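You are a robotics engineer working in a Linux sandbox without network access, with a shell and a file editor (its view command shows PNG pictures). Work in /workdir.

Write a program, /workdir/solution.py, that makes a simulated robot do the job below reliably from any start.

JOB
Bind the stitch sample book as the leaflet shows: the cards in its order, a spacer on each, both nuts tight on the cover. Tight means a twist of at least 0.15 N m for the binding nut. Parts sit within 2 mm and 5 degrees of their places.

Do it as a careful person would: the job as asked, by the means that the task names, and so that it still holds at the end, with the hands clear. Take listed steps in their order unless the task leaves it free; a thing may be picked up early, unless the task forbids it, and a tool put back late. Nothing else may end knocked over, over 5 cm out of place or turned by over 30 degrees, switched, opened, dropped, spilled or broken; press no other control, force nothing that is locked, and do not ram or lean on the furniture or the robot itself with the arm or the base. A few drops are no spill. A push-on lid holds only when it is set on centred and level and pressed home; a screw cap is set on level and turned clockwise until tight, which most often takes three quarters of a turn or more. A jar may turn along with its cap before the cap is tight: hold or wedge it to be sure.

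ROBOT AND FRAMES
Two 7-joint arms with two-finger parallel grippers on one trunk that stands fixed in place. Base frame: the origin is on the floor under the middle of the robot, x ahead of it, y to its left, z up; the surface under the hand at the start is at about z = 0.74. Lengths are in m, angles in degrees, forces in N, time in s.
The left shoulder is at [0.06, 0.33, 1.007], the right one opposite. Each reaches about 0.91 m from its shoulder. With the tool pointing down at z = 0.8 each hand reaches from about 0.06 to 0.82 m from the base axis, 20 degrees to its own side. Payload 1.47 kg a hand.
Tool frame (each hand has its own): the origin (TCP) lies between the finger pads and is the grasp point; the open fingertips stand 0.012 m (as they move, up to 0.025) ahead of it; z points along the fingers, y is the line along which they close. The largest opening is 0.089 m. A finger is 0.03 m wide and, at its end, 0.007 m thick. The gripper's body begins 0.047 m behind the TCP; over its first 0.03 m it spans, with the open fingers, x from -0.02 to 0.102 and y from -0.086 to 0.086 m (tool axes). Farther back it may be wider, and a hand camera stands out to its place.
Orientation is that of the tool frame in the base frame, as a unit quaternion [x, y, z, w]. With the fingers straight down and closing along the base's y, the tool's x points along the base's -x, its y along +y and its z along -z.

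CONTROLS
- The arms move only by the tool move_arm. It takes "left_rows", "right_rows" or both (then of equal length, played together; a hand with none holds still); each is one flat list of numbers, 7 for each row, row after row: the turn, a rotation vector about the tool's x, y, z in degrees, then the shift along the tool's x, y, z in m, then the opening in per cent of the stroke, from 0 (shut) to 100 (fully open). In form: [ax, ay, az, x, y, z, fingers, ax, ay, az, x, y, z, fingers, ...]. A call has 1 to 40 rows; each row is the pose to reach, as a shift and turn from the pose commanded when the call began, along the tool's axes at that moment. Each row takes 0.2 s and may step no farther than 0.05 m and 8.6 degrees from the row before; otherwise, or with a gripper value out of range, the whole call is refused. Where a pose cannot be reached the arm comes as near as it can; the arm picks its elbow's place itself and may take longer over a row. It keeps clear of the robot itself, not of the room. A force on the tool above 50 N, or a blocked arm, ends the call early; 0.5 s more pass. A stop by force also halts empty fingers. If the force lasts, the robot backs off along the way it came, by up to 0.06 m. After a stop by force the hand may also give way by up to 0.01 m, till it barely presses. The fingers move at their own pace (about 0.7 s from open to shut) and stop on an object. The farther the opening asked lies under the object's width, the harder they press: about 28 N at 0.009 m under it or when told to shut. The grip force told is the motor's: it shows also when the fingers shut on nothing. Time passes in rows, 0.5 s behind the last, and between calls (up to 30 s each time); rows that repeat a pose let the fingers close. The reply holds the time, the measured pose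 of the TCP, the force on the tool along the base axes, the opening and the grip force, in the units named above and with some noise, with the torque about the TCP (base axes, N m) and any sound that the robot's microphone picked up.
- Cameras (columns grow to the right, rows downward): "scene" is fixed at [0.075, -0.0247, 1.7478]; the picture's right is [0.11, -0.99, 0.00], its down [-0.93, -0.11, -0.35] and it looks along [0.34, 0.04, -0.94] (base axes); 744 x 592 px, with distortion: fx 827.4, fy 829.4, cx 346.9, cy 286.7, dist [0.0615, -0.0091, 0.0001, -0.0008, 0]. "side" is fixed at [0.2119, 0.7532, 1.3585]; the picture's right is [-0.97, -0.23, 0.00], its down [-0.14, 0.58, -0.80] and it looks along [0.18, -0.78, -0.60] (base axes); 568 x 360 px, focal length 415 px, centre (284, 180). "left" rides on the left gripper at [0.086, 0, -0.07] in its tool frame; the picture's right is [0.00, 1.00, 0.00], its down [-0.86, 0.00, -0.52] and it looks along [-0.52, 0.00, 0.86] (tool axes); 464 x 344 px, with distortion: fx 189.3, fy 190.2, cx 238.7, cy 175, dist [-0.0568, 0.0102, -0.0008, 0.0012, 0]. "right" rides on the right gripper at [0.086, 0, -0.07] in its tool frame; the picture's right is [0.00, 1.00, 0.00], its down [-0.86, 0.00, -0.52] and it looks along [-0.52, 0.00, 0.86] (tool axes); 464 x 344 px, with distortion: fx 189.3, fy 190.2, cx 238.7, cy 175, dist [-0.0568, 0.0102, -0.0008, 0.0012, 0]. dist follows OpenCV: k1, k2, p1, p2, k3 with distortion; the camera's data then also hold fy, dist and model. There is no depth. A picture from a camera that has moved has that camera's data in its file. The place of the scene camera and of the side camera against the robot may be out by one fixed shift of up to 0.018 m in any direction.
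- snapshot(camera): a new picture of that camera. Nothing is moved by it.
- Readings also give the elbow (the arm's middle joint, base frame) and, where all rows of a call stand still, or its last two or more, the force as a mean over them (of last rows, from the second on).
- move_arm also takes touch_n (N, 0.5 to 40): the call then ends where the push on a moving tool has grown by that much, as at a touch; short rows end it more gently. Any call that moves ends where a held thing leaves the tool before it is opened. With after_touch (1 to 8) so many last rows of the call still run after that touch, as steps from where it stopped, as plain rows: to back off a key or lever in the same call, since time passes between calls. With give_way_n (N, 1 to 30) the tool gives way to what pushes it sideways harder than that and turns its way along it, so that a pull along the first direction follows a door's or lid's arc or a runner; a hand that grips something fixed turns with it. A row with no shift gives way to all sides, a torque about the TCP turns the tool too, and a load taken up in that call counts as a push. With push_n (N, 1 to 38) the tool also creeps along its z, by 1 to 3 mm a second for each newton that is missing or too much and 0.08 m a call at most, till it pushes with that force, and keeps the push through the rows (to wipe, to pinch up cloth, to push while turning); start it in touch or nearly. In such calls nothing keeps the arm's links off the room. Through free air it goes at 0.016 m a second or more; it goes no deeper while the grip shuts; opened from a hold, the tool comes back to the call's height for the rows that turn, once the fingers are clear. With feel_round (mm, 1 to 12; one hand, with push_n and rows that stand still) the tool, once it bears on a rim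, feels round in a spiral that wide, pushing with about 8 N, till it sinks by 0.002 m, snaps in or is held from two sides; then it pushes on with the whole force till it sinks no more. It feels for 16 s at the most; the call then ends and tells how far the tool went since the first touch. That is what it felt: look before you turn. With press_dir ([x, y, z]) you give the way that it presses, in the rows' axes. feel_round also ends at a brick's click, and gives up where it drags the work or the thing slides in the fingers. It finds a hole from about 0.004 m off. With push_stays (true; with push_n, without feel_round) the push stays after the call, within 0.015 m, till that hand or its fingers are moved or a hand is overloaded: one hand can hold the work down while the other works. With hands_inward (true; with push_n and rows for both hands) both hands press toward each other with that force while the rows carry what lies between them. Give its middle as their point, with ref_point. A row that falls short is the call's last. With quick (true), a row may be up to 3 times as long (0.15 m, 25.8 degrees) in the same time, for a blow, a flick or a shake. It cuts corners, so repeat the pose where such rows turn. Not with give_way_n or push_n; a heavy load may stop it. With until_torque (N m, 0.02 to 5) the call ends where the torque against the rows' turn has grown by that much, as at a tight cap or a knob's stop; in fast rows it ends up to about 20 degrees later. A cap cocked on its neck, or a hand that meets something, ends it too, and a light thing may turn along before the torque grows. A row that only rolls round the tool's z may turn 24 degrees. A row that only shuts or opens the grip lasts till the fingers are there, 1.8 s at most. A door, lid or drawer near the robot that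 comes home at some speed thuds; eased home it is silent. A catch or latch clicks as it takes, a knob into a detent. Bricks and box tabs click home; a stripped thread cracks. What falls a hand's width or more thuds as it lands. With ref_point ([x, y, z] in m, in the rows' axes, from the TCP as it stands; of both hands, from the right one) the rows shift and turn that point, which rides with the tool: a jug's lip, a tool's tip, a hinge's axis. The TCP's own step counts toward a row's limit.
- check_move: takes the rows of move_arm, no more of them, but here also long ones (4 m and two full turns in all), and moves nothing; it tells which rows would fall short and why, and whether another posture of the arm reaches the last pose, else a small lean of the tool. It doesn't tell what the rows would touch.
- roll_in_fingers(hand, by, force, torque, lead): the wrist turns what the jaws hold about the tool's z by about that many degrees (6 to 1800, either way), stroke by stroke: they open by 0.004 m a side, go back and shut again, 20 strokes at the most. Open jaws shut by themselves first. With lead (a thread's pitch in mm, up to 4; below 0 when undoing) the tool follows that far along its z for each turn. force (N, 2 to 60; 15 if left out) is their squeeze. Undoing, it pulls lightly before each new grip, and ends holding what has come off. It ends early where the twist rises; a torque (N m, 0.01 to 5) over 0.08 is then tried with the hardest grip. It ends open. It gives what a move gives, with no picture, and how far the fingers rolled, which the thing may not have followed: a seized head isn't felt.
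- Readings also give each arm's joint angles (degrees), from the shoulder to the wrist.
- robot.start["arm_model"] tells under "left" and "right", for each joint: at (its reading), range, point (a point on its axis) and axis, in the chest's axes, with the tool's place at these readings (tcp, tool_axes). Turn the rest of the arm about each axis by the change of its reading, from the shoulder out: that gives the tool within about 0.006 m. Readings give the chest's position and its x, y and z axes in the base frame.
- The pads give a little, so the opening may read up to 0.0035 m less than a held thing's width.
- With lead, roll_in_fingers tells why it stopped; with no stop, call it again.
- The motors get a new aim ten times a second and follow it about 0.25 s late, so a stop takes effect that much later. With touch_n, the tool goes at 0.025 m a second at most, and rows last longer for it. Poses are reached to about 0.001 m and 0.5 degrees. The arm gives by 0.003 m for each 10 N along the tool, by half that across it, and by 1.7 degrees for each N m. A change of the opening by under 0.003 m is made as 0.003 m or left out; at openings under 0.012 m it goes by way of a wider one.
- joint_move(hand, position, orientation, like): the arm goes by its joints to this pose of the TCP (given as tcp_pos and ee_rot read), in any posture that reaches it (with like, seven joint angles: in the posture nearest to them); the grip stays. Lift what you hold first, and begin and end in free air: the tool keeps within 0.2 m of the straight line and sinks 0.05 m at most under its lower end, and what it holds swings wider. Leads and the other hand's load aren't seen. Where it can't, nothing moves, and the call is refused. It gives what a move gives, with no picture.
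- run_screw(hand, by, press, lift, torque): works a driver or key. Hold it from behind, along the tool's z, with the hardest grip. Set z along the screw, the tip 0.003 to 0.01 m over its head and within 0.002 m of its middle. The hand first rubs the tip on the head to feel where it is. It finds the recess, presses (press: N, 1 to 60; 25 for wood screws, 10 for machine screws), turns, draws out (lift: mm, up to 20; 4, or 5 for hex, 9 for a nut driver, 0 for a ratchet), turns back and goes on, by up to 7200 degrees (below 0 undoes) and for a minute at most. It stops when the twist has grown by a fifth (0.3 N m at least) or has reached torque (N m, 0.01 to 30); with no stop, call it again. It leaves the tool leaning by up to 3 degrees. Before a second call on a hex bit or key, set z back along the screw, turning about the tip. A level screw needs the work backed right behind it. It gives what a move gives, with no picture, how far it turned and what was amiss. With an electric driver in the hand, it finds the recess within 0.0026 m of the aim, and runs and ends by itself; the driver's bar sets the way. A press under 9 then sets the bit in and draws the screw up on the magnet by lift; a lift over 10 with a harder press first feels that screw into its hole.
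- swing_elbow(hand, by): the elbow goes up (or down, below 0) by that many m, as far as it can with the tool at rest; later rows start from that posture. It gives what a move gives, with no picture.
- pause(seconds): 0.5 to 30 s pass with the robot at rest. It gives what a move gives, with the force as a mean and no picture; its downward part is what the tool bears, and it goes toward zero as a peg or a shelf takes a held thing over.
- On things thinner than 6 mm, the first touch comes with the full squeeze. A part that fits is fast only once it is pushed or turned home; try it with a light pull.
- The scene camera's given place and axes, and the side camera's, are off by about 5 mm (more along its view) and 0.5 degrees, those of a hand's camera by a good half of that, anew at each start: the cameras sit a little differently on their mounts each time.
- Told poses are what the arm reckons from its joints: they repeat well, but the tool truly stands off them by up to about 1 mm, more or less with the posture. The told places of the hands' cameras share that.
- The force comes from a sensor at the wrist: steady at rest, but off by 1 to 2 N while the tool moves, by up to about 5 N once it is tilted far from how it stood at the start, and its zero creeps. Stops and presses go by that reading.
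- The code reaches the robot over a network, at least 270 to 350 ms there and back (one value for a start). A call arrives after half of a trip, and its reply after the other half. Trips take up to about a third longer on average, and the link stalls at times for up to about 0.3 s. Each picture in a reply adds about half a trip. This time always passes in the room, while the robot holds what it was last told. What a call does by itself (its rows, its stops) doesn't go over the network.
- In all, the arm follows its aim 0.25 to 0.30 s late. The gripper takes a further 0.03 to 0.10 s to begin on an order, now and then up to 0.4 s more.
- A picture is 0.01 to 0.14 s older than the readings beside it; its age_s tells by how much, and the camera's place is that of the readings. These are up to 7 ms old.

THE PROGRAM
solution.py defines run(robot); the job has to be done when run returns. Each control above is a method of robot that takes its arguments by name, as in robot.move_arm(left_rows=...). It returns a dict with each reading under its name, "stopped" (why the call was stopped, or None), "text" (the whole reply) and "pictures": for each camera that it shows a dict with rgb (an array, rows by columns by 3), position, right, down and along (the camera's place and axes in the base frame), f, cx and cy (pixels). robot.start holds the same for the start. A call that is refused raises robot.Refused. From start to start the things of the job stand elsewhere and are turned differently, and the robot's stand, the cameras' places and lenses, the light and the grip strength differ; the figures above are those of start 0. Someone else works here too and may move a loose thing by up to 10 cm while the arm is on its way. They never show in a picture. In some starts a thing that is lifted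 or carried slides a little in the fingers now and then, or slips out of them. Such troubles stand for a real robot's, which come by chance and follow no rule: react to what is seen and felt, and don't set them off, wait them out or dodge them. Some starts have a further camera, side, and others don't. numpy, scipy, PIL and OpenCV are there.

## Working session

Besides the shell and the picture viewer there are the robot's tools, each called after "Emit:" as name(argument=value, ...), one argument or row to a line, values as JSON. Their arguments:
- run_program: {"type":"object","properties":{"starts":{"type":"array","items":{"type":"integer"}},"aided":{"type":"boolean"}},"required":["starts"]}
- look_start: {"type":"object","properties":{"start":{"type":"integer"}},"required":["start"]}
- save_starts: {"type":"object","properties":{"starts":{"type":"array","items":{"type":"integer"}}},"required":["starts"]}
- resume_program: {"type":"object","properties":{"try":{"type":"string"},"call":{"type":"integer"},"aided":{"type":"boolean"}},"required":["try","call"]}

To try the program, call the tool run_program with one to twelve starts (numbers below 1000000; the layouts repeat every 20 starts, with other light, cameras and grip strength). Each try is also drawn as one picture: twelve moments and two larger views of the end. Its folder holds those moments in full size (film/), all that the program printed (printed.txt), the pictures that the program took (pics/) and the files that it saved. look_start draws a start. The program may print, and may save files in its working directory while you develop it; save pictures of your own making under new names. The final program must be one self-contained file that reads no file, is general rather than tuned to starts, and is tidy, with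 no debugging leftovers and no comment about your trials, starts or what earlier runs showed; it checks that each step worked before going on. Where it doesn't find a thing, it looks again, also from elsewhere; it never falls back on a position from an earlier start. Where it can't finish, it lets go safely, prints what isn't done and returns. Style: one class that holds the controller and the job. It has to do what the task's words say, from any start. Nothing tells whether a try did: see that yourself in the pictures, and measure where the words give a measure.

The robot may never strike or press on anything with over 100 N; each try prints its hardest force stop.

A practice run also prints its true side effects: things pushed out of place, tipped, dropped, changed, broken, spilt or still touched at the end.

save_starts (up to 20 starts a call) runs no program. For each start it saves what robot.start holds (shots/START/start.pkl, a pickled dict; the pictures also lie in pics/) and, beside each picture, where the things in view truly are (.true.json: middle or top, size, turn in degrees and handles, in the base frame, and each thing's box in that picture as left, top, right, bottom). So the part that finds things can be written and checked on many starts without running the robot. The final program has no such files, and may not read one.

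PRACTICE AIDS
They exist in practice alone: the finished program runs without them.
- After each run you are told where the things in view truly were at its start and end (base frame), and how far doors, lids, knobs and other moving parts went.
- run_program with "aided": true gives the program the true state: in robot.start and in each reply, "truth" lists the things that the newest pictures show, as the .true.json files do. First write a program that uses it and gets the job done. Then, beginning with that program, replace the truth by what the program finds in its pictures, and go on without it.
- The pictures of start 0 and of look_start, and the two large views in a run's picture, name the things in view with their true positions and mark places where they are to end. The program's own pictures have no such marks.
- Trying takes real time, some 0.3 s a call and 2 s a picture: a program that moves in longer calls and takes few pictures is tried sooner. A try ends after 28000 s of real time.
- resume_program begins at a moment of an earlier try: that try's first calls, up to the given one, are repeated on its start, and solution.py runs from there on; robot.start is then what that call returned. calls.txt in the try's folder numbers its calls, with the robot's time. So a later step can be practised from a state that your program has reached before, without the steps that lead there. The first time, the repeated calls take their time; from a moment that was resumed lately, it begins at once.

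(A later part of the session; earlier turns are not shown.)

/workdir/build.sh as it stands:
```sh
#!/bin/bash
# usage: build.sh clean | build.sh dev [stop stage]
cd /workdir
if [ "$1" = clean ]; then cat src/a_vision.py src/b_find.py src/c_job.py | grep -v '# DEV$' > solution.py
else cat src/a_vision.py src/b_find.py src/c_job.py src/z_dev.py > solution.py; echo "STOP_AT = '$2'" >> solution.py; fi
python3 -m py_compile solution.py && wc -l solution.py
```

```bash
cd /workdir; cat src/z_dev.py; cat dev/resume.py; cat dev/tr.sh; ./build.sh dev ''
```

```text
import pickle, time, traceback
T0 = time.time()
LOG = []
OUT = []
real_print = print


def print(*a):
    OUT.append(' '.join(str(x) for x in a))


np.set_printoptions(precision=2, suppress=True, linewidth=200)


def fmt(x):
    if isinstance(x, np.ndarray) and x.shape == (6,):
        return '[%.1f %.1f %.1f | %.2f %.2f %.2f]' % (*(x[:3] * 1e3), *(x[3:] / DEG))
    if isinstance(x, (list, tuple)):
        return '(' + ' '.join(fmt(y) for y in x) + ')'
    if isinstance(x, float):
        return '%.4g' % x
    return str(x)


def note(tag, *a):
    if tag == 'play':
        s, n, e, o, astray = a
        r = s.readings
        extra = [l for l in r['text'].split('\n') if not l.startswith(('left_', 'right_', 'chest', 'clock', 'stopped', 'left joints', 'right joints'))]
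        print('   #%d t%.0f w%.0f %s n%d %s y%.0f j%.0f e%s F%s Tz%.2f g%.1f/%.0f %s %s %s %s' % (
            CALLS[0], r['clock'], time.time() - T0, s.hand[0], n, fmt(tuple(s.reading('tcp_pos'))), yaw_of(s.arm.aim), s.wrist(s.hand), fmt(e),
            fmt(s.reading('wrist_force')), s.reading('ft_torque')[2], s.reading('finger_gap') * 1e3, s.reading('grip_force'),
            o or '', 'ASTRAY' if astray else '', (r['stopped'] or '').replace('the force on the tool changed by as much as was asked','TOUCH').split('; the commanded')[0][:110], [x[:150] for x in extra if x] or ''))
    else:
        print(tag, *[fmt(x) for x in a])


def stage(name, binder):
    print('STAGE', name, binder.readings['clock'], round(time.time() - T0), CALLS[0])
    state = {k: v for k, v in vars(binder).items() if k != 'robot'}
    pickle.dump(state, open('state_%s.pkl' % name, 'wb'))
    if name == STOP_AT:
        raise RuntimeError('dev stop')


CALLS = [0]
DROP = []
make = Binder


class Spy:
    def __init__(self, robot):
        self._r, self.start, self.Refused, self.last = robot, robot.start, robot.Refused, robot.start

    def __getattr__(self, name):
        def call(**k):
            CALLS[0] += 1
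            drop = name == 'move_arm' and DROP and DROP.pop()
            if drop:
                key = next(x for x in k if x.endswith('_rows'))
                rows = np.array(k[key]).reshape(-1, 7)
                at = int(drop * len(rows))
                rows[at:, 6] += 17
                k[key] = rows[:at + 3].ravel().tolist()
                print('INJECTED drop at row', at, 'of', len(rows))
            r = getattr(self._r, name)(**k)
            if drop:
                r['stopped'] = 'the held thing left the tool'
            if name == 'snapshot':
                print('   #%d PIC %d %s' % (CALLS[0], len(LOG), k['camera']))
                LOG.append((len(LOG), k['camera'], dict(r), dict(self.last)))
            else:
                self.last = r
            return r
        return call


def run(robot):
    try:
        make(Spy(robot)).run()
    except Exception:
        print(traceback.format_exc())
    print('wall', time.time() - T0, 'epoch', T0)
    pickle.dump(LOG, open('log.pkl', 'wb'))
    open('trace.txt', 'w').write('\n'.join(OUT) + '\n')
    real_print('\n'.join((l[-500:] if l.startswith('Trace') else l[:160]) for l in OUT if l.startswith(('Stopped', 'The book', 'Traceback', 'wall', 'EXP'))))
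# usage: resume.py run stage expfile  -> builds solution.py that restores the binder's state and runs experiment(b)
import sys,base64,subprocess,zlib
run,stage,exp=sys.argv[1:4]
subprocess.run(['./build.sh','dev',''])
blob=base64.b64encode(zlib.compress(open(f'runs/{run}/state_{stage}.pkl','rb').read())).decode()
n=[l.split()[-1] for l in open(f'runs/{run}/trace.txt') if l.startswith('STAGE '+stage)][0]
open('solution.py','a').write(f'''
import base64, zlib
def make(robot):
    b = Binder.__new__(Binder)
    vars(b).update(pickle.loads(zlib.decompress(base64.b64decode("{blob}"))))
    b.robot = robot
    for part in b.loose:
        part.shape = next(s for s in (CARD, COVER, SPACER, NUT) if s.name == part.shape.name)
    CALLS[0] = {n}
    return SimpleNamespace(run=lambda: experiment(b))
'''+open(exp).read())
print('resume at call',n,len(blob))
#!/bin/bash
# usage: tr.sh run from-pattern lines [width]
sed -n "/$2/,\$p" runs/$1/trace.txt | sed -n "$3p" | sed "s/stopped in row/row/; s/(left hand)://; s/(right hand)://; s/; the commanded pose is now the measured one//; s/the torque grew by the amount asked/TORQUE/; s/ w[0-9]* / /; s/{'touch_n': \([0-9.]*\)}/t\1/; s/{'until_torque': \([0-9.]*\)}/q\1/; s/  */ /g" | cut -c1-${4:-190}
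1699 solution.py
```

Emit:
run_program(
  starts=[0,2,3,5,9,14,17,18],
)

```text
start 0: the program ran to its end; ended at 854 s after 381 calls; force stops 0; side effects: none; picture: runs/014_start0/film.png
truly, at the start (base frame, m): sample card middle [0.348, -0.275, 0.758], turned -90.0 degrees; spacer strip middle [0.38, 0.12, 0.756], turned 0.0 degrees; sample card middle [0.548, 0.295, 0.758], turned -90.0 degrees; spacer strip middle [0.38, 0.065, 0.756], turned 0.0 degrees; sample card middle [0.548, -0.275, 0.758], turned -90.0 degrees; spacer strip middle [0.38, 0.01, 0.756], turned 0.0 degrees; sample card middle [0.348, 0.295, 0.758], turned -90.0 degrees; spacer strip middle [0.38, -0.045, 0.756], turned 0.0 degrees; sample card middle [0.448, 0.295, 0.758], turned -90.0 degrees; spacer strip middle [0.38, -0.1, 0.756], turned 0.0 degrees; front cover middle [0.448, -0.275, 0.756], turned -90.0 degrees; binding nut middle [0.604, 0.235, 0.752], turned -105.0 degrees; binding nut middle [0.335, -0.134, 0.752], turned -99.0 degrees; book parts board middle [0.448, 0.01, 0.747], turned -90.0 degrees; sample book leaflet middle [0.747, -0.022, 0.873], turned -90.0 degrees; back cover middle [0.523, 0.01, 0.768], turned -90.0 degrees
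truly, at the end (base frame, m): sample card middle [0.524, 0.011, 0.753], turned -90.0 degrees; spacer strip middle [0.544, 0.011, 0.76], turned -90.0 degrees; sample card middle [0.525, 0.011, 0.759], turned -90.0 degrees; spacer strip middle [0.544, 0.011, 0.772], turned -90.0 degrees; sample card middle [0.524, 0.01, 0.765], turned -90.0 degrees; spacer strip middle [0.544, 0.011, 0.778], turned -90.0 degrees; sample card middle [0.524, 0.011, 0.771], turned -90.0 degrees; spacer strip middle [0.545, 0.011, 0.766], turned 90.0 degrees; sample card middle [0.524, 0.01, 0.777], turned -90.0 degrees; spacer strip middle [0.544, 0.011, 0.754], turned 90.0 degrees; front cover middle [0.524, 0.011, 0.781], turned -90.0 degrees; binding nut middle [0.544, -0.04, 0.789], turned 172.0 degrees; binding nut middle [0.544, 0.06, 0.789], turned -127.0 degrees
The book is bound and both nuts are tight.
wall 2192.8188581466675 epoch 1798138706.9428344

start 2: the program ran to its end; ended at 862 s after 399 calls; force stops 0; side effects: none; picture: runs/014_start2/film.png
truly, at the start (base frame, m): sample card middle [0.398, -0.375, 0.758], turned -90.0 degrees; spacer strip middle [0.43, 0.02, 0.756], turned 0.0 degrees; sample card middle [0.598, 0.195, 0.758], turned -90.0 degrees; spacer strip middle [0.43, -0.035, 0.756], turned 0.0 degrees; sample card middle [0.598, -0.375, 0.758], turned -90.0 degrees; spacer strip middle [0.43, -0.09, 0.756], turned 0.0 degrees; sample card middle [0.398, 0.195, 0.758], turned -90.0 degrees; spacer strip middle [0.43, -0.145, 0.756], turned 0.0 degrees; sample card middle [0.498, 0.195, 0.758], turned -90.0 degrees; spacer strip middle [0.43, -0.2, 0.756], turned 0.0 degrees; front cover middle [0.498, -0.375,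 0.756], turned -90.0 degrees; binding nut middle [0.665, 0.117, 0.749], turned 150.0 degrees; binding nut middle [0.398, -0.257, 0.752], turned 63.0 degrees; book parts board middle [0.498, -0.09, 0.747], turned -90.0 degrees; back cover middle [0.573, -0.09, 0.768], turned -90.0 degrees; sample book leaflet middle [0.821, -0.174, 0.873], turned -91.0 degrees
truly, at the end (base frame, m): sample card middle [0.573, -0.091, 0.753], turned -90.0 degrees; spacer strip middle [0.594, -0.091, 0.76], turned -90.0 degrees; sample card middle [0.574, -0.091, 0.759], turned -90.0 degrees; spacer strip middle [0.594, -0.091, 0.772], turned -90.0 degrees; sample card middle [0.574, -0.091, 0.765], turned -90.0 degrees; spacer strip middle [0.594, -0.09, 0.778], turned -90.0 degrees; sample card middle [0.574, -0.091, 0.771], turned -90.0 degrees; spacer strip middle [0.594, -0.09, 0.766], turned 90.0 degrees; sample card middle [0.574, -0.09, 0.777], turned -90.0 degrees; spacer strip middle [0.594, -0.091, 0.754], turned 90.0 degrees; front cover middle [0.574, -0.09, 0.781], turned -90.0 degrees; binding nut middle [0.594, -0.041, 0.789], turned -174.0 degrees; binding nut middle [0.594, -0.141, 0.789], turned 46.0 degrees; book parts board middle [0.498, -0.09, 0.747], turned -90.0 degrees
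The book is bound and both nuts are tight.
wall 2033.2512514591217 epoch 1798138708.8788571

start 3: the program ran to its end; ended at 827 s after 367 calls; force stops 0; side effects: none; picture: runs/014_start3/film.png
truly, at the start (base frame, m): sample card middle [0.398, -0.275, 0.758], turned -90.0 degrees; spacer strip middle [0.43, 0.12, 0.756], turned 0.0 degrees; sample card middle [0.598, 0.295, 0.758], turned -90.0 degrees; spacer strip middle [0.43, 0.065, 0.756], turned 0.0 degrees; sample card middle [0.598, -0.275, 0.758], turned -90.0 degrees; spacer strip middle [0.43, 0.01, 0.756], turned 0.0 degrees; sample card middle [0.398, 0.295, 0.758], turned -90.0 degrees; spacer strip middle [0.43, -0.045, 0.756], turned 0.0 degrees; sample card middle [0.498, 0.295, 0.758], turned -90.0 degrees; spacer strip middle [0.43, -0.1, 0.756], turned 0.0 degrees; front cover middle [0.498, -0.275, 0.756], turned -90.0 degrees; binding nut middle [0.615, 0.172, 0.752], turned 36.0 degrees; binding nut middle [0.345, -0.16, 0.752], turned 28.0 degrees; book parts board middle [0.498, 0.01, 0.747], turned -90.0 degrees; back cover middle [0.573, 0.01, 0.768], turned -90.0 degrees
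truly, at the end (base frame, m): sample card middle [0.574, 0.01, 0.753], turned -90.0 degrees; spacer strip middle [0.594, 0.011, 0.76], turned -90.0 degrees; sample card middle [0.574, 0.011, 0.759], turned -90.0 degrees; spacer strip middle [0.594, 0.011, 0.772], turned -90.0 degrees; sample card middle [0.574, 0.011, 0.765], turned -90.0 degrees; spacer strip middle [0.593, 0.011, 0.778], turned -90.0 degrees; sample card middle [0.574, 0.011, 0.771], turned -90.0 degrees; spacer strip middle [0.593, 0.01, 0.766], turned 90.0 degrees; sample card middle [0.573, 0.011, 0.777], turned -91.0 degrees; spacer strip middle [0.593, 0.011, 0.754], turned 90.0 degrees; front cover middle [0.574, 0.012, 0.781], turned -91.0 degrees; binding nut middle [0.594, 0.061, 0.789], turned -57.0 degrees; binding nut middle [0.593, -0.039, 0.789], turned 64.0 degrees
The book is bound and both nuts are tight.
wall 2142.6954362392426 epoch 1798138667.4330337

start 5: the program ran to its end; ended at 892 s after 394 calls; force stops 0; side effects: none; picture: runs/014_start5/film.png
truly, at the start (base frame, m): sample card middle [0.298, -0.375, 0.758], turned -90.0 degrees; spacer strip middle [0.33, 0.02, 0.756], turned 0.0 degrees; sample card middle [0.498, 0.195, 0.758], turned -90.0 degrees; spacer strip middle [0.33, -0.035, 0.756], turned 0.0 degrees; sample card middle [0.498, -0.375, 0.758], turned -90.0 degrees; spacer strip middle [0.33, -0.09, 0.756], turned 0.0 degrees; sample card middle [0.298, 0.195, 0.758], turned -90.0 degrees; spacer strip middle [0.33, -0.145, 0.756], turned 0.0 degrees; sample card middle [0.398, 0.195, 0.758], turned -90.0 degrees; spacer strip middle [0.33, -0.2, 0.756], turned 0.0 degrees; front cover middle [0.398, -0.375,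 0.756], turned -90.0 degrees; binding nut middle [0.571, 0.112, 0.746], turned -61.0 degrees; binding nut middle [0.434, -0.263, 0.752], turned 118.0 degrees; back cover middle [0.473, -0.09, 0.768], turned -90.0 degrees; sample book leaflet middle [0.72, -0.126, 0.873], turned -95.0 degrees; book parts board middle [0.398, -0.09, 0.747], turned -90.0 degrees
truly, at the end (base frame, m): sample card middle [0.472, -0.09, 0.753], turned -90.0 degrees; spacer strip middle [0.492, -0.09, 0.76], turned -90.0 degrees; sample card middle [0.472, -0.09, 0.759], turned -90.0 degrees; spacer strip middle [0.492, -0.09, 0.772], turned -90.0 degrees; sample card middle [0.472, -0.09, 0.765], turned -90.0 degrees; spacer strip middle [0.492, -0.09, 0.778], turned -90.0 degrees; sample card middle [0.472, -0.089, 0.771], turned -90.0 degrees; spacer strip middle [0.492, -0.09, 0.766], turned 90.0 degrees; sample card middle [0.472, -0.09, 0.777], turned -90.0 degrees; spacer strip middle [0.492, -0.09, 0.754], turned 90.0 degrees; front cover middle [0.472, -0.09, 0.781], turned -90.0 degrees; binding nut middle [0.492, -0.14, 0.789], turned 162.0 degrees; binding nut middle [0.492, -0.04, 0.789], turned 101.0 degrees; teal stitched napkin middle [0.586, 0.502, 0.741], its own corners [[0.718, 0.381, 0.741], [0.709, 0.625, 0.742], [0.462, 0.618, 0.741], [0.471, 0.374, 0.743]], 100% lying open; book parts board middle [0.398, -0.09, 0.747], turned -90.0 degrees; back cover middle [0.472, -0.09, 0.768], turned -90.0 degrees
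The book is bound and both nuts are tight.
wall 2148.0114452838898 epoch 1798138708.4038112

start 9: the program ran to its end; ended at 719 s after 336 calls; force stops 0; side effects: none; picture: runs/014_start9/film.png
truly, at the start (base frame, m): sample card middle [0.398, -0.325, 0.758], turned -90.0 degrees; spacer strip middle [0.43, 0.07, 0.756], turned 0.0 degrees; sample card middle [0.598, 0.245, 0.758], turned -90.0 degrees; spacer strip middle [0.43, 0.015, 0.756], turned 0.0 degrees; sample card middle [0.598, -0.325, 0.758], turned -90.0 degrees; spacer strip middle [0.43, -0.04, 0.756], turned 0.0 degrees; sample card middle [0.398, 0.245, 0.758], turned -90.0 degrees; spacer strip middle [0.43, -0.095, 0.756], turned 0.0 degrees; sample card middle [0.498, 0.245, 0.758], turned -90.0 degrees; spacer strip middle [0.43, -0.15, 0.756], turned 0.0 degrees; front cover middle [0.498, -0.325, 0.756], turned -90.0 degrees; binding nut middle [0.664, 0.172, 0.749], turned 110.0 degrees; binding nut middle [0.56, -0.174, 0.752], turned -80.0 degrees; book parts board middle [0.498, -0.04, 0.747], turned -90.0 degrees; back cover middle [0.573, -0.04, 0.768], turned -90.0 degrees
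truly, at the end (base frame, m): sample card middle [0.573, -0.038, 0.753], turned -91.0 degrees; spacer strip middle [0.592, -0.039, 0.76], turned -90.0 degrees; sample card middle [0.572, -0.039, 0.759], turned -90.0 degrees; spacer strip middle [0.592, -0.039, 0.772], turned -90.0 degrees; sample card middle [0.573, -0.039, 0.765], turned -90.0 degrees; spacer strip middle [0.593, -0.039, 0.778], turned -90.0 degrees; sample card middle [0.573, -0.039, 0.771], turned -90.0 degrees; spacer strip middle [0.593, -0.039, 0.766], turned 90.0 degrees; sample card middle [0.573, -0.039, 0.777], turned -90.0 degrees; spacer strip middle [0.593, -0.039, 0.754], turned -91.0 degrees; front cover middle [0.573, -0.039, 0.781], turned -90.0 degrees; binding nut middle [0.664, 0.172, 0.749], turned 110.0 degrees; binding nut middle [0.593, -0.089, 0.789], turned -69.0 degrees
Stopped because a nut lies out of reach. Not done: the second nut, trying the first nut again.
wall 1640.5695312023163 epoch 1798138705.8279188

start 14: the program ran to its end; ended at 773 s after 340 calls; force stops 0; side effects: none; picture: runs/014_start14/film.png
truly, at the start (base frame, m): sample card middle [0.448, -0.425, 0.758], turned -90.0 degrees; spacer strip middle [0.48, -0.03, 0.756], turned 0.0 degrees; sample card middle [0.648, 0.145, 0.758], turned -90.0 degrees; spacer strip middle [0.48, -0.085, 0.756], turned 0.0 degrees; sample card middle [0.648, -0.425, 0.758], turned -90.0 degrees; spacer strip middle [0.48, -0.14, 0.756], turned 0.0 degrees; sample card middle [0.448, 0.145, 0.758], turned -90.0 degrees; spacer strip middle [0.48, -0.195, 0.756], turned 0.0 degrees; sample card middle [0.548, 0.145, 0.758], turned -90.0 degrees; spacer strip middle [0.48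, -0.25, 0.756], turned 0.0 degrees; front cover middle [0.548, -0.425, 0.756], turned -90.0 degrees; binding nut middle [0.647, -0.012, 0.752], turned -56.0 degrees; binding nut middle [0.657, -0.283, 0.752], turned 30.0 degrees; book parts board middle [0.548, -0.14, 0.747], turned -90.0 degrees; back cover middle [0.623, -0.14, 0.768], turned -90.0 degrees
truly, at the end (base frame, m): sample card middle [0.623, -0.139, 0.753], turned -90.0 degrees; spacer strip middle [0.643, -0.139, 0.778], turned -90.0 degrees; sample card middle [0.623, -0.139, 0.759], turned -90.0 degrees; spacer strip middle [0.643, -0.14, 0.772], turned -90.0 degrees; sample card middle [0.623, -0.139, 0.765], turned -90.0 degrees; spacer strip middle [0.643, -0.14, 0.766], turned -90.0 degrees; sample card middle [0.623, -0.14, 0.771], turned -90.0 degrees; spacer strip middle [0.643, -0.139, 0.76], turned 90.0 degrees; sample card middle [0.623, -0.14, 0.777], turned -90.0 degrees; spacer strip middle [0.643, -0.139, 0.754], turned -90.0 degrees; front cover middle [0.623, -0.138, 0.781], turned -91.0 degrees; binding nut middle [0.643, -0.089, 0.789], turned -14.0 degrees; binding nut middle [0.643, -0.189, 0.789], turned 87.0 degrees; book parts board middle [0.548, -0.14, 0.747], turned -90.0 degrees
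The book is bound and both nuts are tight.
wall 1887.7792267799377 epoch 1798138668.0141733

start 17: the program ran to its end; ended at 2072 s after 937 calls; force stops 0; side effects: none; picture: runs/014_start17/film.png
truly, at the start (base frame, m): sample card middle [0.448, -0.225, 0.758], turned -90.0 degrees; spacer strip middle [0.48, 0.17, 0.756], turned 0.0 degrees; sample card middle [0.648, 0.345, 0.758], turned -90.0 degrees; spacer strip middle [0.48, 0.115, 0.756], turned 0.0 degrees; sample card middle [0.648, -0.225, 0.758], turned -90.0 degrees; spacer strip middle [0.48, 0.06, 0.756], turned 0.0 degrees; sample card middle [0.448, 0.345, 0.758], turned -90.0 degrees; spacer strip middle [0.48, 0.005, 0.756], turned 0.0 degrees; sample card middle [0.548, 0.345, 0.758], turned -90.0 degrees; spacer strip middle [0.48, -0.05, 0.756], turned 0.0 degrees; front cover middle [0.548, -0.225, 0.756], turned -90.0 degrees; binding nut middle [0.692, 0.071, 0.752], turned 116.0 degrees; binding nut middle [0.734, -0.153, 0.746], turned 103.0 degrees; book parts board middle [0.548, 0.06, 0.747], turned -90.0 degrees; back cover middle [0.623, 0.06, 0.768], turned -90.0 degrees
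truly, at the end (base frame, m): sample card middle [0.625, 0.06, 0.753], turned -90.0 degrees; spacer strip middle [0.645, 0.06, 0.76], turned -90.0 degrees; sample card middle [0.625, 0.06, 0.759], turned -90.0 degrees; spacer strip middle [0.644, 0.06, 0.766], turned -90.0 degrees; sample card middle [0.624, 0.061, 0.765], turned -90.0 degrees; spacer strip middle [0.48, 0.06, 0.756], turned 0.0 degrees; sample card middle [0.624, 0.06, 0.771], turned -90.0 degrees; spacer strip middle [0.48, 0.005, 0.756], turned 0.0 degrees; sample card middle [0.548, 0.345, 0.758], turned -90.0 degrees; spacer strip middle [0.644, 0.06, 0.754], turned 90.0 degrees; front cover middle [0.548, -0.225, 0.756], turned -90.0 degrees; binding nut middle [0.692, 0.071, 0.752], turned 116.0 degrees; binding nut middle [0.734, -0.153, 0.746], turned 103.0 degrees
Stopped because a card would not go onto the posts. Not done: card 4, spacer 4, card 5, spacer 5, the front cover, the first nut, the second nut, trying the fir
wall 7098.309071779251 epoch 1798138667.5233703

start 18: the program ran to its end; ended at 972 s after 448 calls; force stops 0; side effects: none; picture: runs/014_start18/film.png
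truly, at the start (base frame, m): sample card middle [0.448, -0.275, 0.758], turned -90.0 degrees; spacer strip middle [0.48, 0.12, 0.756], turned 0.0 degrees; sample card middle [0.648, 0.295, 0.758], turned -90.0 degrees; spacer strip middle [0.48, 0.065, 0.756], turned 0.0 degrees; sample card middle [0.648, -0.275, 0.758], turned -90.0 degrees; spacer strip middle [0.48, 0.01, 0.756], turned 0.0 degrees; sample card middle [0.448, 0.295, 0.758], turned -90.0 degrees; spacer strip middle [0.48, -0.045, 0.756], turned 0.0 degrees; sample card middle [0.548, 0.295, 0.758], turned -90.0 degrees; spacer strip middle [0.48, -0.1, 0.756], turned 0.0 degrees; front cover middle [0.548, -0.275, 0.756], turned -90.0 degrees; binding nut middle [0.714, 0.033, 0.75], turned -117.0 degrees; binding nut middle [0.679, -0.161, 0.752], turned -21.0 degrees; book parts board middle [0.548, 0.01, 0.747], turned -90.0 degrees; back cover middle [0.623, 0.01, 0.768], turned -90.0 degrees
truly, at the end (base frame, m): sample card middle [0.624, 0.011, 0.753], turned -90.0 degrees; spacer strip middle [0.644, 0.011, 0.76], turned -90.0 degrees; sample card middle [0.624, 0.01, 0.759], turned -89.0 degrees; spacer strip middle [0.644, 0.01, 0.772], turned -89.0 degrees; sample card middle [0.624, 0.011, 0.765], turned -90.0 degrees; spacer strip middle [0.644, 0.011, 0.778], turned -89.0 degrees; sample card middle [0.624, 0.01, 0.771], turned -90.0 degrees; spacer strip middle [0.644, 0.011, 0.766], turned 90.0 degrees; sample card middle [0.624, 0.01, 0.777], turned -90.0 degrees; spacer strip middle [0.644, 0.01, 0.754], turned -90.0 degrees; front cover middle [0.624, 0.01, 0.781], turned -90.0 degrees; binding nut middle [0.644, 0.06, 0.789], turned -146.0 degrees; binding nut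 middle [0.644, -0.04, 0.789], turned 10.0 degrees
The book is bound and both nuts are tight.
wall 2354.825872182846 epoch 1798138668.0977983
```

```bash
cd /workdir; for s in 0 2 3 5 9 14 17 18; do echo == $s; grep -c . runs/014_start$s/trace.txt; grep -E "^(pressed|nut height)" runs/014_start$s/trace.txt | awk '{printf "%s ", ($1=="nut"? "N"$3 : $2":"$4)}' | cut -c1-600; echo; grep -c "left the tool\|held thing" runs/014_start$s/trace.txt; grep -c "^aside" runs/014_start$s/trace.txt; done
```

```text
== 0
524
0:1.735e-15 1:-0.4 2:-0.7 3:-0.9 4:0.5 5:0.1 6:-1.3 7:-1.3 8:-1.2 9:-1.2 9:-1.5 9:-1.4 9:-1.5 9:-1.3 9:-1.4 10:-0.1 10:-0.2 N-0.7 N0.6 

0
1
== 2
577
0:0.1 1:0.1 2:-0.2 3:-0.3 4:-0.3 5:-0.3 6:-0.3 7:-0.8 8:-0.5 9:-0.9 9:-0.7 10:-0.9 10:-0.7 N1.735e-15 N1.735e-15 

0
1
== 3
511
0:-0.2 1:-0.3 2:-0.5 3:-0.5 4:-0.6 5:-0.8 6:-0.8 7:-0.8 8:-1 9:-1.2 9:-1.1 10:0.4 10:-1 N-0.3 N-0.4 

1
1
== 5
549
0:0.2 1:0.1 2:-0.3 3:-0.2 4:-0.3 5:-0.2 6:-0.6 7:-0.7 8:-0.7 9:-0.7 9:-0.8 10:-0.7 10:-0.7 N-0.1 N-0.1 

1
1
== 9
460
0:-0.5 1:-0.7 2:-0.5 3:-0.3 4:-0.5 5:-0.8 6:-0.6 7:-0.3 8:-0.7 9:-0.8 9:-0.8 10:-0.8 10:-1.1 N-0.1 

1
0
== 14
472
0:0.1 1:0.1 2:-0.9 3:-0.4 4:-0.4 5:-0.7 6:-0.6 7:-0.7 8:-0.9 9:-1.1 9:-1 10:0.4 10:-0.9 N-0.2 N-0.3 

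1
0
== 17
1277
0:1.735e-15 1:-1.4 2:-0.7 3:-0.9 4:-2 4:-1 5:-1.1 6:2.3 6:2.2 6:2 6:2.4 6:2.6 6:2.6 6:2.5 6:2.7 6:2.4 6:2.5 6:2.3 6:2.3 6:2.2 6:2.2 6:2.2 6:2.2 6:2.2 6:2.2 6:2.2 6:2 6:1.9 6:2.2 6:2.2 6:2.2 6:2.2 6:1.9 6:1.7 6:2.2 6:1.9 6:1.8 6:2.3 6:2.2 6:2.2 6:1.9 6:1.7 6:1.6 6:1.9 6:1.9 6:1.7 6:2.2 6:2.1 6:2.1 6:2.1 6:2 6:1.9 6:1.9 6:1.8 6:1.7 6:2.1 6:2 6:1.8 6:1.9 6:1.9 6:1.9 6:2.1 6:2 6:2 6:2.1 6:2 6:2 6:1.9 6:1.9 6:1.7 6:2 6:1.7 6:1.6 6:2.1 6:1.8 6:1.7 6:2.1 6:1.8 6:1.7 6:1.8 6:1.8 6:1.6 6:2 6:1.9 6:1.7 6:2.1 6:2.1 6:1.9 6:2.2 6:1.8 6:1.8 6:2 6:1.8 6:1.8 6:2 6:1.9 6:1.7 6:2 6:1.8 6:1.7 6:1.9 6:1.7 6:1.7 

0
0
== 18
615
0:-0.1 1:-0.3 2:-0.7 3:-0.6 4:-0.5 5:-0.5 6:-0.8 7:-0.9 8:-1.1 9:-1.3 9:-1 10:1.1 10:-1 10:26.1 10:-1.2 N-0.2 N-0.5 

0
1
```

```bash
cd /workdir; grep -v "^   #" runs/014_start17/trace.txt | cut -c1-200 | sed -n 1,110p
```

```text
leaflet 0.7076 [14.5 -12.1 3.2 | -0.71 0.11 -0.30]
survey card 1 ((0.99 [650.1 -211.4 760.5 | -0.13 -0.21 -90.07] 0) (0.99 [550.2 360.1 759.6 | 0.15 0.14 -90.03] 0) (0.95 [449.3 -212.0 758.0 | 0.03 0.08 -90.07] 0) (0.91 [449.7 360.4 758.5 | 0.18 0.07 
survey front cover 1 ((0.84 [549.8 -211.4 761.9 | -0.24 -0.23 -90.05] 0))
survey spacer 1 ((1 [481.6 129.6 758.1 | -0.01 0.05 -0.11] 0) (1 [481.8 74.2 759.2 | -0.01 0.09 -0.05] 0) (1 [481.8 184.8 758.3 | -0.01 0.03 -0.02] 0) (1 [481.7 -36.2 757.7 | 0.00 0.02 0.07] 0) (1 [48
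survey card 1 ((0.9 [547.6 343.5 761.5 | 0.41 0.05 -89.83] 0) (0.87 [445.5 -223.3 758.6 | 0.07 0.13 -90.32] 0) (0.81 [448.5 344.3 760.6 | 0.17 0.06 -90.24] 0))
survey front cover 1 ()
survey spacer 1 ((0.97 [479.7 3.8 757.3 | -0.08 0.01 -0.37] 0) (0.95 [479.1 -51.2 757.0 | -0.08 -0.02 -0.43] 0) (0.94 [480.5 169.1 756.9 | -0.01 0.07 -0.38] 0) (0.93 [479.9 58.9 757.2 | -0.03 -0.00 -0
survey card 1 ((1 [446.6 -224.3 764.5 | 0.13 -0.10 -89.43] 0) (0.98 [647.3 -223.1 764.6 | 0.35 -0.43 -89.67] 1))
survey front cover 1 ((0.84 [546.9 -223.3 765.1 | -0.24 -0.13 -90.04] 0))
survey spacer 1 ((0.92 [477.8 65.4 761.7 | 0.10 -0.27 0.28] 0) (0.88 [478.2 9.2 761.6 | 0.06 -0.26 0.26] 0) (0.85 [478.1 -47.2 762.9 | 0.03 -0.25 0.42] 0))
shares ((1 0 0.08 0 0.07) (0 1 0.1 0 0) (0 0 0.7 0 0) (0 0 0.07 0.99 0.12) (0 0 0.05 0 0.81))
order ((-0.27 -0.48) (-0.28 0.17) (0.11 0.59) (0.18 -0.29) (0.41 0.04))
aligned [ 0.39 -0.6  -0.36] [0.5  0.46]
calibrated left 0.7587 [622.0 59.7 749.3 | 0.00 0.00 89.78] 0.7574 [622.0 59.7 749.0 | 0.00 0.00 89.81] [0.8 -2.2 -0.5 | -0.23 0.03 -0.22]
aligned [-0.55 -0.16 -0.03] [-0.59  0.23]
calibrated right 0.8524 [623.1 59.7 752.9 | 0.00 0.00 -89.65] 0.8484 [623.1 59.7 749.9 | 0.00 0.00 -89.65] [-0.7 -1.0 7.4 | 0.01 -0.12 -0.05]
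survey nut 1 ((0.83 [695.1 85.4 759.8 | 0.02 -0.01 0.00] 0) (0.75 [736.4 -139.9 759.8 | 0.00 0.00 0.00] 0))
survey nut 1 ()
survey nut 1 ((0.75 [733.2 -150.3 760.4 | 0.01 0.02 0.00] 0) (0.61 [681.2 -286.7 760.5 | 33.49 32.17 85.26] 42))
STAGE ready 81.1 141 29
survey card 1 ((0.98 [448.0 -224.9 759.1 | 0.09 -0.35 -89.63] 0))
plan (right True False 0.2644 False False True [0.0 0.0 15.6 | 0.00 0.00 -180.00])
held card 0.82 [-0.3 -0.3 0.3 | 0.40 -0.11 -0.01] [610.3 60.0 811.0 | 0.52 -0.73 -89.52]
jig 0.82 [-0.2 -0.1 0.0 | 0.00 0.00 0.01]
held card 0.89 [-0.0 -0.0 0.1 | 0.18 -0.10 0.00] [623.1 60.6 789.2 | 0.22 -0.55 -89.50]
pressed 0 0 1.735e-15
survey spacer 1 ((1 [480.7 -49.5 759.3 | -0.01 -0.03 0.37] 0) (1 [479.7 61.0 758.2 | -0.05 0.09 0.42] 0) (0.97 [480.3 5.4 759.1 | 0.05 -0.00 0.40] 0))
plan (right True False 0.3211 False False True [0.0 0.0 19.0 | -0.00 -0.00 0.00])
held spacer 0.88 [-0.1 0.9 0.5 | 0.02 0.03 0.28] [630.4 60.0 810.8 | -0.06 0.05 90.71]
jig 0.73 [0.1 -0.2 0.0 | 0.00 0.00 0.01]
held spacer 0.79 [-0.3 0.0 -0.8 | 0.03 0.58 0.00] [643.0 59.5 787.4 | -0.49 0.55 90.70]
pressed 1 0 -1.4
survey card 1 ((0.88 [547.9 345.5 760.0 | -0.04 0.01 -90.35] 0) (0.76 [647.2 344.9 758.9 | -0.06 -0.08 -90.26] 0))
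plan (left True False 0.429 False False True [0.0 0.0 15.6 | -0.00 -0.00 180.00])
held card 0.65 [0.6 0.1 0.1 | -0.32 -0.43 0.03] [609.0 59.6 808.4 | -0.19 -0.41 -90.30]
jig 0.86 [-0.3 -0.1 0.0 | 0.00 0.00 0.01]
held card 0.61 [-0.4 -0.0 0.1 | 1.28 0.83 -0.13] [621.6 61.1 787.9 | 1.85 -0.42 -90.51]
pressed 2 0 -0.7
survey spacer 1 ((0.92 [479.9 115.2 759.3 | -0.05 -0.04 -0.16] 0) (0.88 [479.6 59.8 758.7 | -0.09 0.03 -0.14] 0) (0.86 [480.1 170.0 759.4 | 0.00 -0.04 -0.23] 0))
plan (left True False 0.2656 False False True [0.0 -0.0 19.0 | -0.00 0.00 -0.00])
held spacer 0.82 [-0.2 -0.0 0.7 | 0.00 0.47 -0.13] [630.0 59.7 809.9 | 0.06 0.62 -90.12]
jig 0.75 [0.1 0.1 0.0 | 0.00 0.00 -0.00]
held spacer 0.76 [0.2 -0.0 0.4 | -0.01 -0.42 -0.01] [642.0 59.2 787.8 | -0.65 -0.15 -90.16]
pressed 3 0 -0.9
survey card 1 ((0.98 [647.7 -224.7 759.6 | 0.13 -0.20 -89.56] 0))
plan (right True False 3.451 False False True [0.0 0.0 15.6 | -0.00 -0.00 0.00])
held card 0.78 [1.1 0.8 0.2 | 0.76 0.07 0.25] [611.6 58.5 810.1 | 0.45 -0.64 -89.27]
jig 0.63 [-0.1 0.2 0.0 | 0.00 0.00 0.01]
held card 0.72 [0.0 -0.1 -0.0 | 0.52 -0.14 0.02] [623.3 59.5 788.4 | 0.15 -0.61 -89.54]
pressed 4 0 -2
survey front cover 1 ()
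survey spacer 1 ()
survey nut 1 ((0.67 [692.0 71.1 758.7 | -0.08 0.03 0.00] 0))
survey card 3 ((0.86 [622.0 59.2 765.1 | 0.46 0.18 -90.10] 0))
plan (left True True -5.3 False True True [-0.1 0.1 17.9 | -0.18 -0.41 0.00])
pressed 4 0 -1
survey spacer 1 ((0.88 [479.8 60.2 759.2 | -0.04 -0.02 -0.18] 0) (0.87 [479.5 4.9 758.6 | -0.09 0.06 -0.18] 0) (0.76 [480.0 114.9 758.5 | -0.01 -0.03 -0.21] 0))
plan (left True False 0.288 False False True [-0.0 0.0 19.0 | -0.00 -0.00 0.00])
held spacer 0.75 [-0.5 -0.1 0.1 | 0.00 0.37 0.02] [630.7 60.5 809.1 | 0.18 0.15 -90.00]
jig 0.65 [0.1 0.0 0.0 | 0.00 0.00 0.00]
held spacer 0.73 [0.2 -0.1 0.5 | 0.00 -0.26 0.10] [642.3 59.0 788.1 | -0.48 -0.32 -89.92]
pressed 5 0 -1.1
survey card 1 ((0.91 [547.4 345.8 760.1 | 0.20 -0.06 -90.13] 0) (0.85 [447.7 346.0 759.5 | -0.06 -0.17 -90.32] 0))
plan (left True False 0.2621 False False True [0.0 0.0 15.6 | -0.00 -0.00 0.00])
held card 0.64 [1.1 -0.6 1.5 | 1.75 0.23 0.21] [609.2 58.5 809.8 | 1.34 -1.12 -90.05]
jig 0.48 [-0.0 -0.0 0.0 | 0.00 0.00 0.00]
held card 0.7 [0.2 -0.0 0.3 | 0.75 0.02 -0.04] [622.6 59.7 788.7 | 0.28 -0.54 -90.13]
pressed 6 0 2.3
pressed 6 0 2.2
pressed 6 0 2
survey front cover 1 ()
survey spacer 1 ()
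survey nut 1 ((0.76 [694.9 72.9 759.9 | -0.08 0.02 0.00] 0))
survey card 3 ((0.81 [622.7 59.2 774.4 | 0.52 0.07 -90.19] 0))
plan (left True True -5.555 False False True [-0.1 0.1 15.5 | -0.29 -0.37 0.00])
pressed 6 0 2.4
pressed 6 0 2.6
pressed 6 0 2.6
held card 0.72 [0.7 -0.1 -0.4 | 1.45 -0.37 0.06] [609.7 59.2 808.8 | 0.59 -1.41 -90.15]
jig 0.43 [0.0 0.0 0.0 | 0.00 0.00 0.00]
held card 0.64 [-0.2 -0.0 -0.0 | 0.50 0.10 -0.01] [622.4 59.4 788.1 | 0.23 -0.30 -90.14]
pressed 6 0 2.5
pressed 6 0 2.7
pressed 6 0 2.4
survey front cover 1 ()
survey spacer 1 ()
survey nut 1 ((0.69 [695.3 73.5 759.0 | -0.08 0.01 0.00] 0))
survey card 3 ((0.8 [623.0 59.7 774.3 | 0.55 0.21 -90.20] 1))
plan (left True True -5.553 False False True [-0.1 0.1 15.6 | -0.21 -0.49 0.00])
pressed 6 0 2.5
pressed 6 0 2.3
pressed 6 0 2.3
held card 0.7 [1.1 -0.5 -0.5 | 1.46 -0.45 -0.13] [609.7 58.9 808.7 | 0.48 -1.37 -90.29]
jig 0.65 [-0.1 2.6 0.0 | 0.00 0.00 -0.32]
held card 0.69 [-0.2 -0.0 -0.2 | -0.28 -0.11 0.06] [613.2 60.4 808.4 | -0.54 0.23 -90.26]
jig 0.71 [-0.1 -0.8 0.0 | 0.00 0.00 0.62]
held card 0.66 [0.1 0.0 0.6 | 0.10 0.18 -0.11] [624.2 59.7 789.1 | -0.21 -0.12 -89.94]
pressed 6 0 2.2
pressed 6 0 2.2
pressed 6 0 2.2
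survey front cover 1 ()
survey spacer 1 ()
survey nut 1 ((0.63 [695.2 73.7 758.7 | -0.04 0.04 0.00] 0))
survey card 3 ((0.81 [624.0 59.2 774.2 | 0.52 0.16 -89.78] 0))
plan (left True True -5.556 False False True [-0.1 0.1 15.5 | -0.23 -0.43 0.00])
pressed 6 0 2.2
pressed 6 0 2.2
pressed 6 0 2.2
held card 0.65 [0.7 -0.2 -0.5 | 1.31 -0.29 0.02] [612.7 59.2 808.8 | 0.65 -1.48 -90.79]
jig 0.53 [0.0 0.1 0.0 | 0.00 0.00 0.01]
```

```bash
cd /workdir; grep -n "pressed" runs/014_start17/trace.txt | head -12; dev/tr.sh 014_start17 "^pressed 5" 1,45 170
```

```text
73:pressed 0 0 1.735e-15
99:pressed 1 0 -1.4
123:pressed 2 0 -0.7
147:pressed 3 0 -0.9
175:pressed 4 0 -2
191:pressed 4 0 -1
216:pressed 5 0 -1.1
246:pressed 6 0 2.3
249:pressed 6 0 2.2
252:pressed 6 0 2
270:pressed 6 0 2.4
273:pressed 6 0 2.6
pressed 5 0 -1.1
 #155 t361 l n6 (0.646 0.0595 0.8358) y-90 j70 e[0.1 0.0 0.2 | -0.08 -0.24 0.29] F(-0.3 -0.1 -0.3) Tz0.01 g0.0/22 
 #156 t366 l n21 (0.4656 0.3196 0.8356) y74 j-75 e[-0.0 -0.1 0.4 | -0.11 -0.23 0.05] F(-0.1 -0.2 -0.5) Tz0.01 g76.0/0 
 #157 t368 l n4 (0.4486 0.344 0.8363) y90 j-92 e[-0.3 0.1 -0.3 | -0.08 -0.08 0.09] F(-0.4 -0.1 -0.5) Tz0.01 g76.0/0 
 #158 PIC 30 left
survey card 1 ((0.91 [547.4 345.8 760.1 | 0.20 -0.06 -90.13] 0) (0.85 [447.7 346.0 759.5 | -0.06 -0.17 -90.32] 0))
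plan (left True False 0.2621 False False True [0.0 0.0 15.6 | -0.00 -0.00 0.00])
 #159 t373 l n21 (0.4476 0.3459 0.8359) y-75 j63 e[-0.1 0.2 0.1 | 0.09 -0.07 -0.03] F(0.2 -0.2 -0.2) Tz0.02 g70.0/0 
 #160 t375 l n4 (0.4476 0.3456 0.8359) y-90 j75 e[0.4 0.1 0.1 | 0.00 0.00 -0.16] F(-0.3 -0.3 -0.3) Tz0.01 g70.0/0 
 #161 t379 l n13 (0.4475 0.3461 0.7733) y-90 j68 e[-0.1 0.2 0.3 | 0.16 -0.00 -0.24] F(0 0 -0.3) Tz0.01 g70.0/0 t4 
 #162 t381 l n2 (0.4473 0.3459 0.7733) y-90 j68 e[0.1 0.4 0.3 | 0.16 -0.00 -0.16] F(-0.1 -0.1 -0.3) Tz0.01 g56.0/17 
 #163 t383 l n7 (0.4483 0.3459 0.8364) y-90 j77 e[0.1 -0.7 -0.4 | -0.03 0.00 -0.21] F(0.1 -0.5 -0.7) Tz0.01 g56.0/17 
 #164 t387 l n12 (0.6091 0.0593 0.8237) y-90 j40 e[0.3 0.5 0.6 | 0.08 -0.08 0.12] F(-0.1 -0.2 -0.5) Tz0.01 g56.0/17 
 #165 PIC 31 left
held card 0.64 [1.1 -0.6 1.5 | 1.75 0.23 0.21] [609.2 58.5 809.8 | 1.34 -1.12 -90.05]
jig 0.48 [-0.0 -0.0 0.0 | 0.00 0.00 0.00]
 #166 t390 l n7 (0.6219 0.0606 0.811) y-90 j41 e[0.2 0.7 0.8 | 0.05 0.18 -0.08] F(-0.2 -0.3 -0.4) Tz0.01 g56.0/17 
 #167 t391 l n6 (0.6221 0.0605 0.8105) y-90 j41 e[0.3 0.4 0.1 | -0.04 0.07 -0.07] F(-0.3 0.3 0.1) Tz0.03 g56.0/16 t3 row 3 TOUCH 
 #168 t393 l n5 (0.6223 0.0602 0.8103) y-90 j41 e[0.6 0.2 0.1 | 0.20 -0.18 -0.23] F(-0.4 0 0.2) Tz0.02 g56.0/16 t4 row 3 TOUCH 
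 #169 t394 l n5 (0.6227 0.061 0.802) y-90 j41 e[-0.2 -0.2 -0.8 | -0.04 0.07 -0.07] F(1.7 -0.2 0.5) Tz0.12 g56.0/17 t6 
 #170 PIC 32 left
held card 0.7 [0.2 -0.0 0.3 | 0.75 0.02 -0.04] [622.6 59.7 788.7 | 0.28 -0.54 -90.13]
 #171 t396 l n7 (0.623 0.0605 0.8012) y-90 j41 e[0.2 -0.5 0.0 | -0.13 -0.02 -0.07] F(1.3 -0.6 -0.2) Tz0.08 g56.0/16 t3 row 2 TOUCH 
 #172 t398 l n7 (0.6228 0.0606 0.8009) y-90 j41 e[0.2 -0.3 -0.0 | -0.04 0.07 -0.07] F(1.8 -0.8 -0.5) Tz0.01 g56.0/17 t4 row 4 TOUCH 
 #173 t400 l n6 (0.6228 0.0607 0.7915) y-90 j40 e[0.1 -0.2 -2.6 | 0.28 0.06 -0.07] F(1.1 0.8 3.8) Tz0.06 g56.0/16 t6 
 #174 t402 l n2 (0.6228 0.0607 0.7917) y-90 j40 e[0.1 -0.2 -2.8 | 0.36 -0.02 -0.07] F(-0.2 -0.2 -0.6) Tz0.02 g70.0/0 
 #175 t404 l n6 (0.6227 0.0609 0.8355) y-90 j41 e[-0.2 -0.2 0.5 | -0.20 -0.01 -0.22] F(-0.3 -0.3 -0.4) Tz0.02 g70.0/0 
 #176 t406 l n3 (0.6452 0.0597 0.8353) y-90 j43 e[-0.1 0.8 0.7 | -0.08 -0.24 0.21] F(-0.4 0.1 -0.1) Tz0.02 g0.0/21 
 #177 t408 l n8 (0.6454 0.0596 0.7975) y-90 j42 e[0.0 0.6 0.8 | -0.08 -0.24 0.21] F(-0.3 -0.3 -0.1) Tz0.02 g0.0/21 t4 
 #178 t410 l n4 (0.6458 0.0591 0.7966) y-90 j42 e[0.5 0.2 0.0 | -0.08 -0.24 0.21] F(0.2 -0.3 0.4) Tz0.02 g0.0/22 t4 row 4 TOUCH 
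pressed 6 0 2.3
 #179 t414 l n15 (0.6455 0.0591 0.7964) y-90 j42 e[0.5 0.5 -1.0 | -0.08 -0.24 0.21] F(0.2 -0.1 2.4) Tz0.01 g0.0/22 
 #180 t415 l n2 (0.6454 0.0591 0.7965) y-90 j42 e[0.4 0.5 -0.9 | -0.07 -0.19 0.17] F(0.3 -0.3 0.8) Tz0.00 g0.0/22 t5 row 2 TOUCH 
pressed 6 0 2.2
 #181 t419 l n15 (0.6462 0.0592 0.7964) y-90 j42 e[0.3 -0.3 -2.0 | 0.02 -0.11 0.17] F(1.1 -0.8 2) Tz0.02 g0.0/22 
 #182 t420 l n2 (0.6461 0.0592 0.7963) y-90 j42 e[0.3 -0.2 -4.0 | 0.10 -0.19 0.17] F(0.1 0.2 6) Tz0.02 g0.0/22 t5 
pressed 6 0 2
 #183 t424 l n15 (0.6464 0.0591 0.7964) y-90 j42 e[0.4 -0.5 -5.3 | 0.10 -0.19 0.17] F(-0.5 0.6 7.9) Tz0.01 g0.0/22 
 #184 t425 l n1 (0.6464 0.059 0.7964) y-90 j42 e[0.5 -0.5 -4.1 | 0.10 -0.19 0.17] F(-0.6 0.6 7.9) Tz0.01 g0.0/22 t5 
 #185 t427 l n5 (0.6452 0.059 0.8356) y-90 j43 e[0.5 0.7 0.4 | -0.07 -0.19 0.17] F(-0.1 -0.1 -0.4) Tz0.02 g0.0/22 
 #186 t429 l n4 (0.6213 0.0398 0.8731) y-90 j40 e[-0.3 0.5 0.9 | 0.08 0.24 -0.22] F(0 -0.2 -0.3) Tz0.02 g88.7/0 
 #187 PIC 33 left
 #188 t431 l n4 (0.6819 0.0896 0.8732) y-90 j49 e[-0.4 0.1 0.8 | 0.00 0.16 -0.22] F(-0.1 -0.5 -0.5) Tz0.02 g88.7/0 
 #189 PIC 34 left
 #190 t434 l n5 (0.5617 0.0902 0.8735) y-90 j39 e[-0.5 0.3 0.5 | -0.16 0.00 -0.06] F(0 -0.4 -0.4) Tz0.01 g88.7/0 
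```

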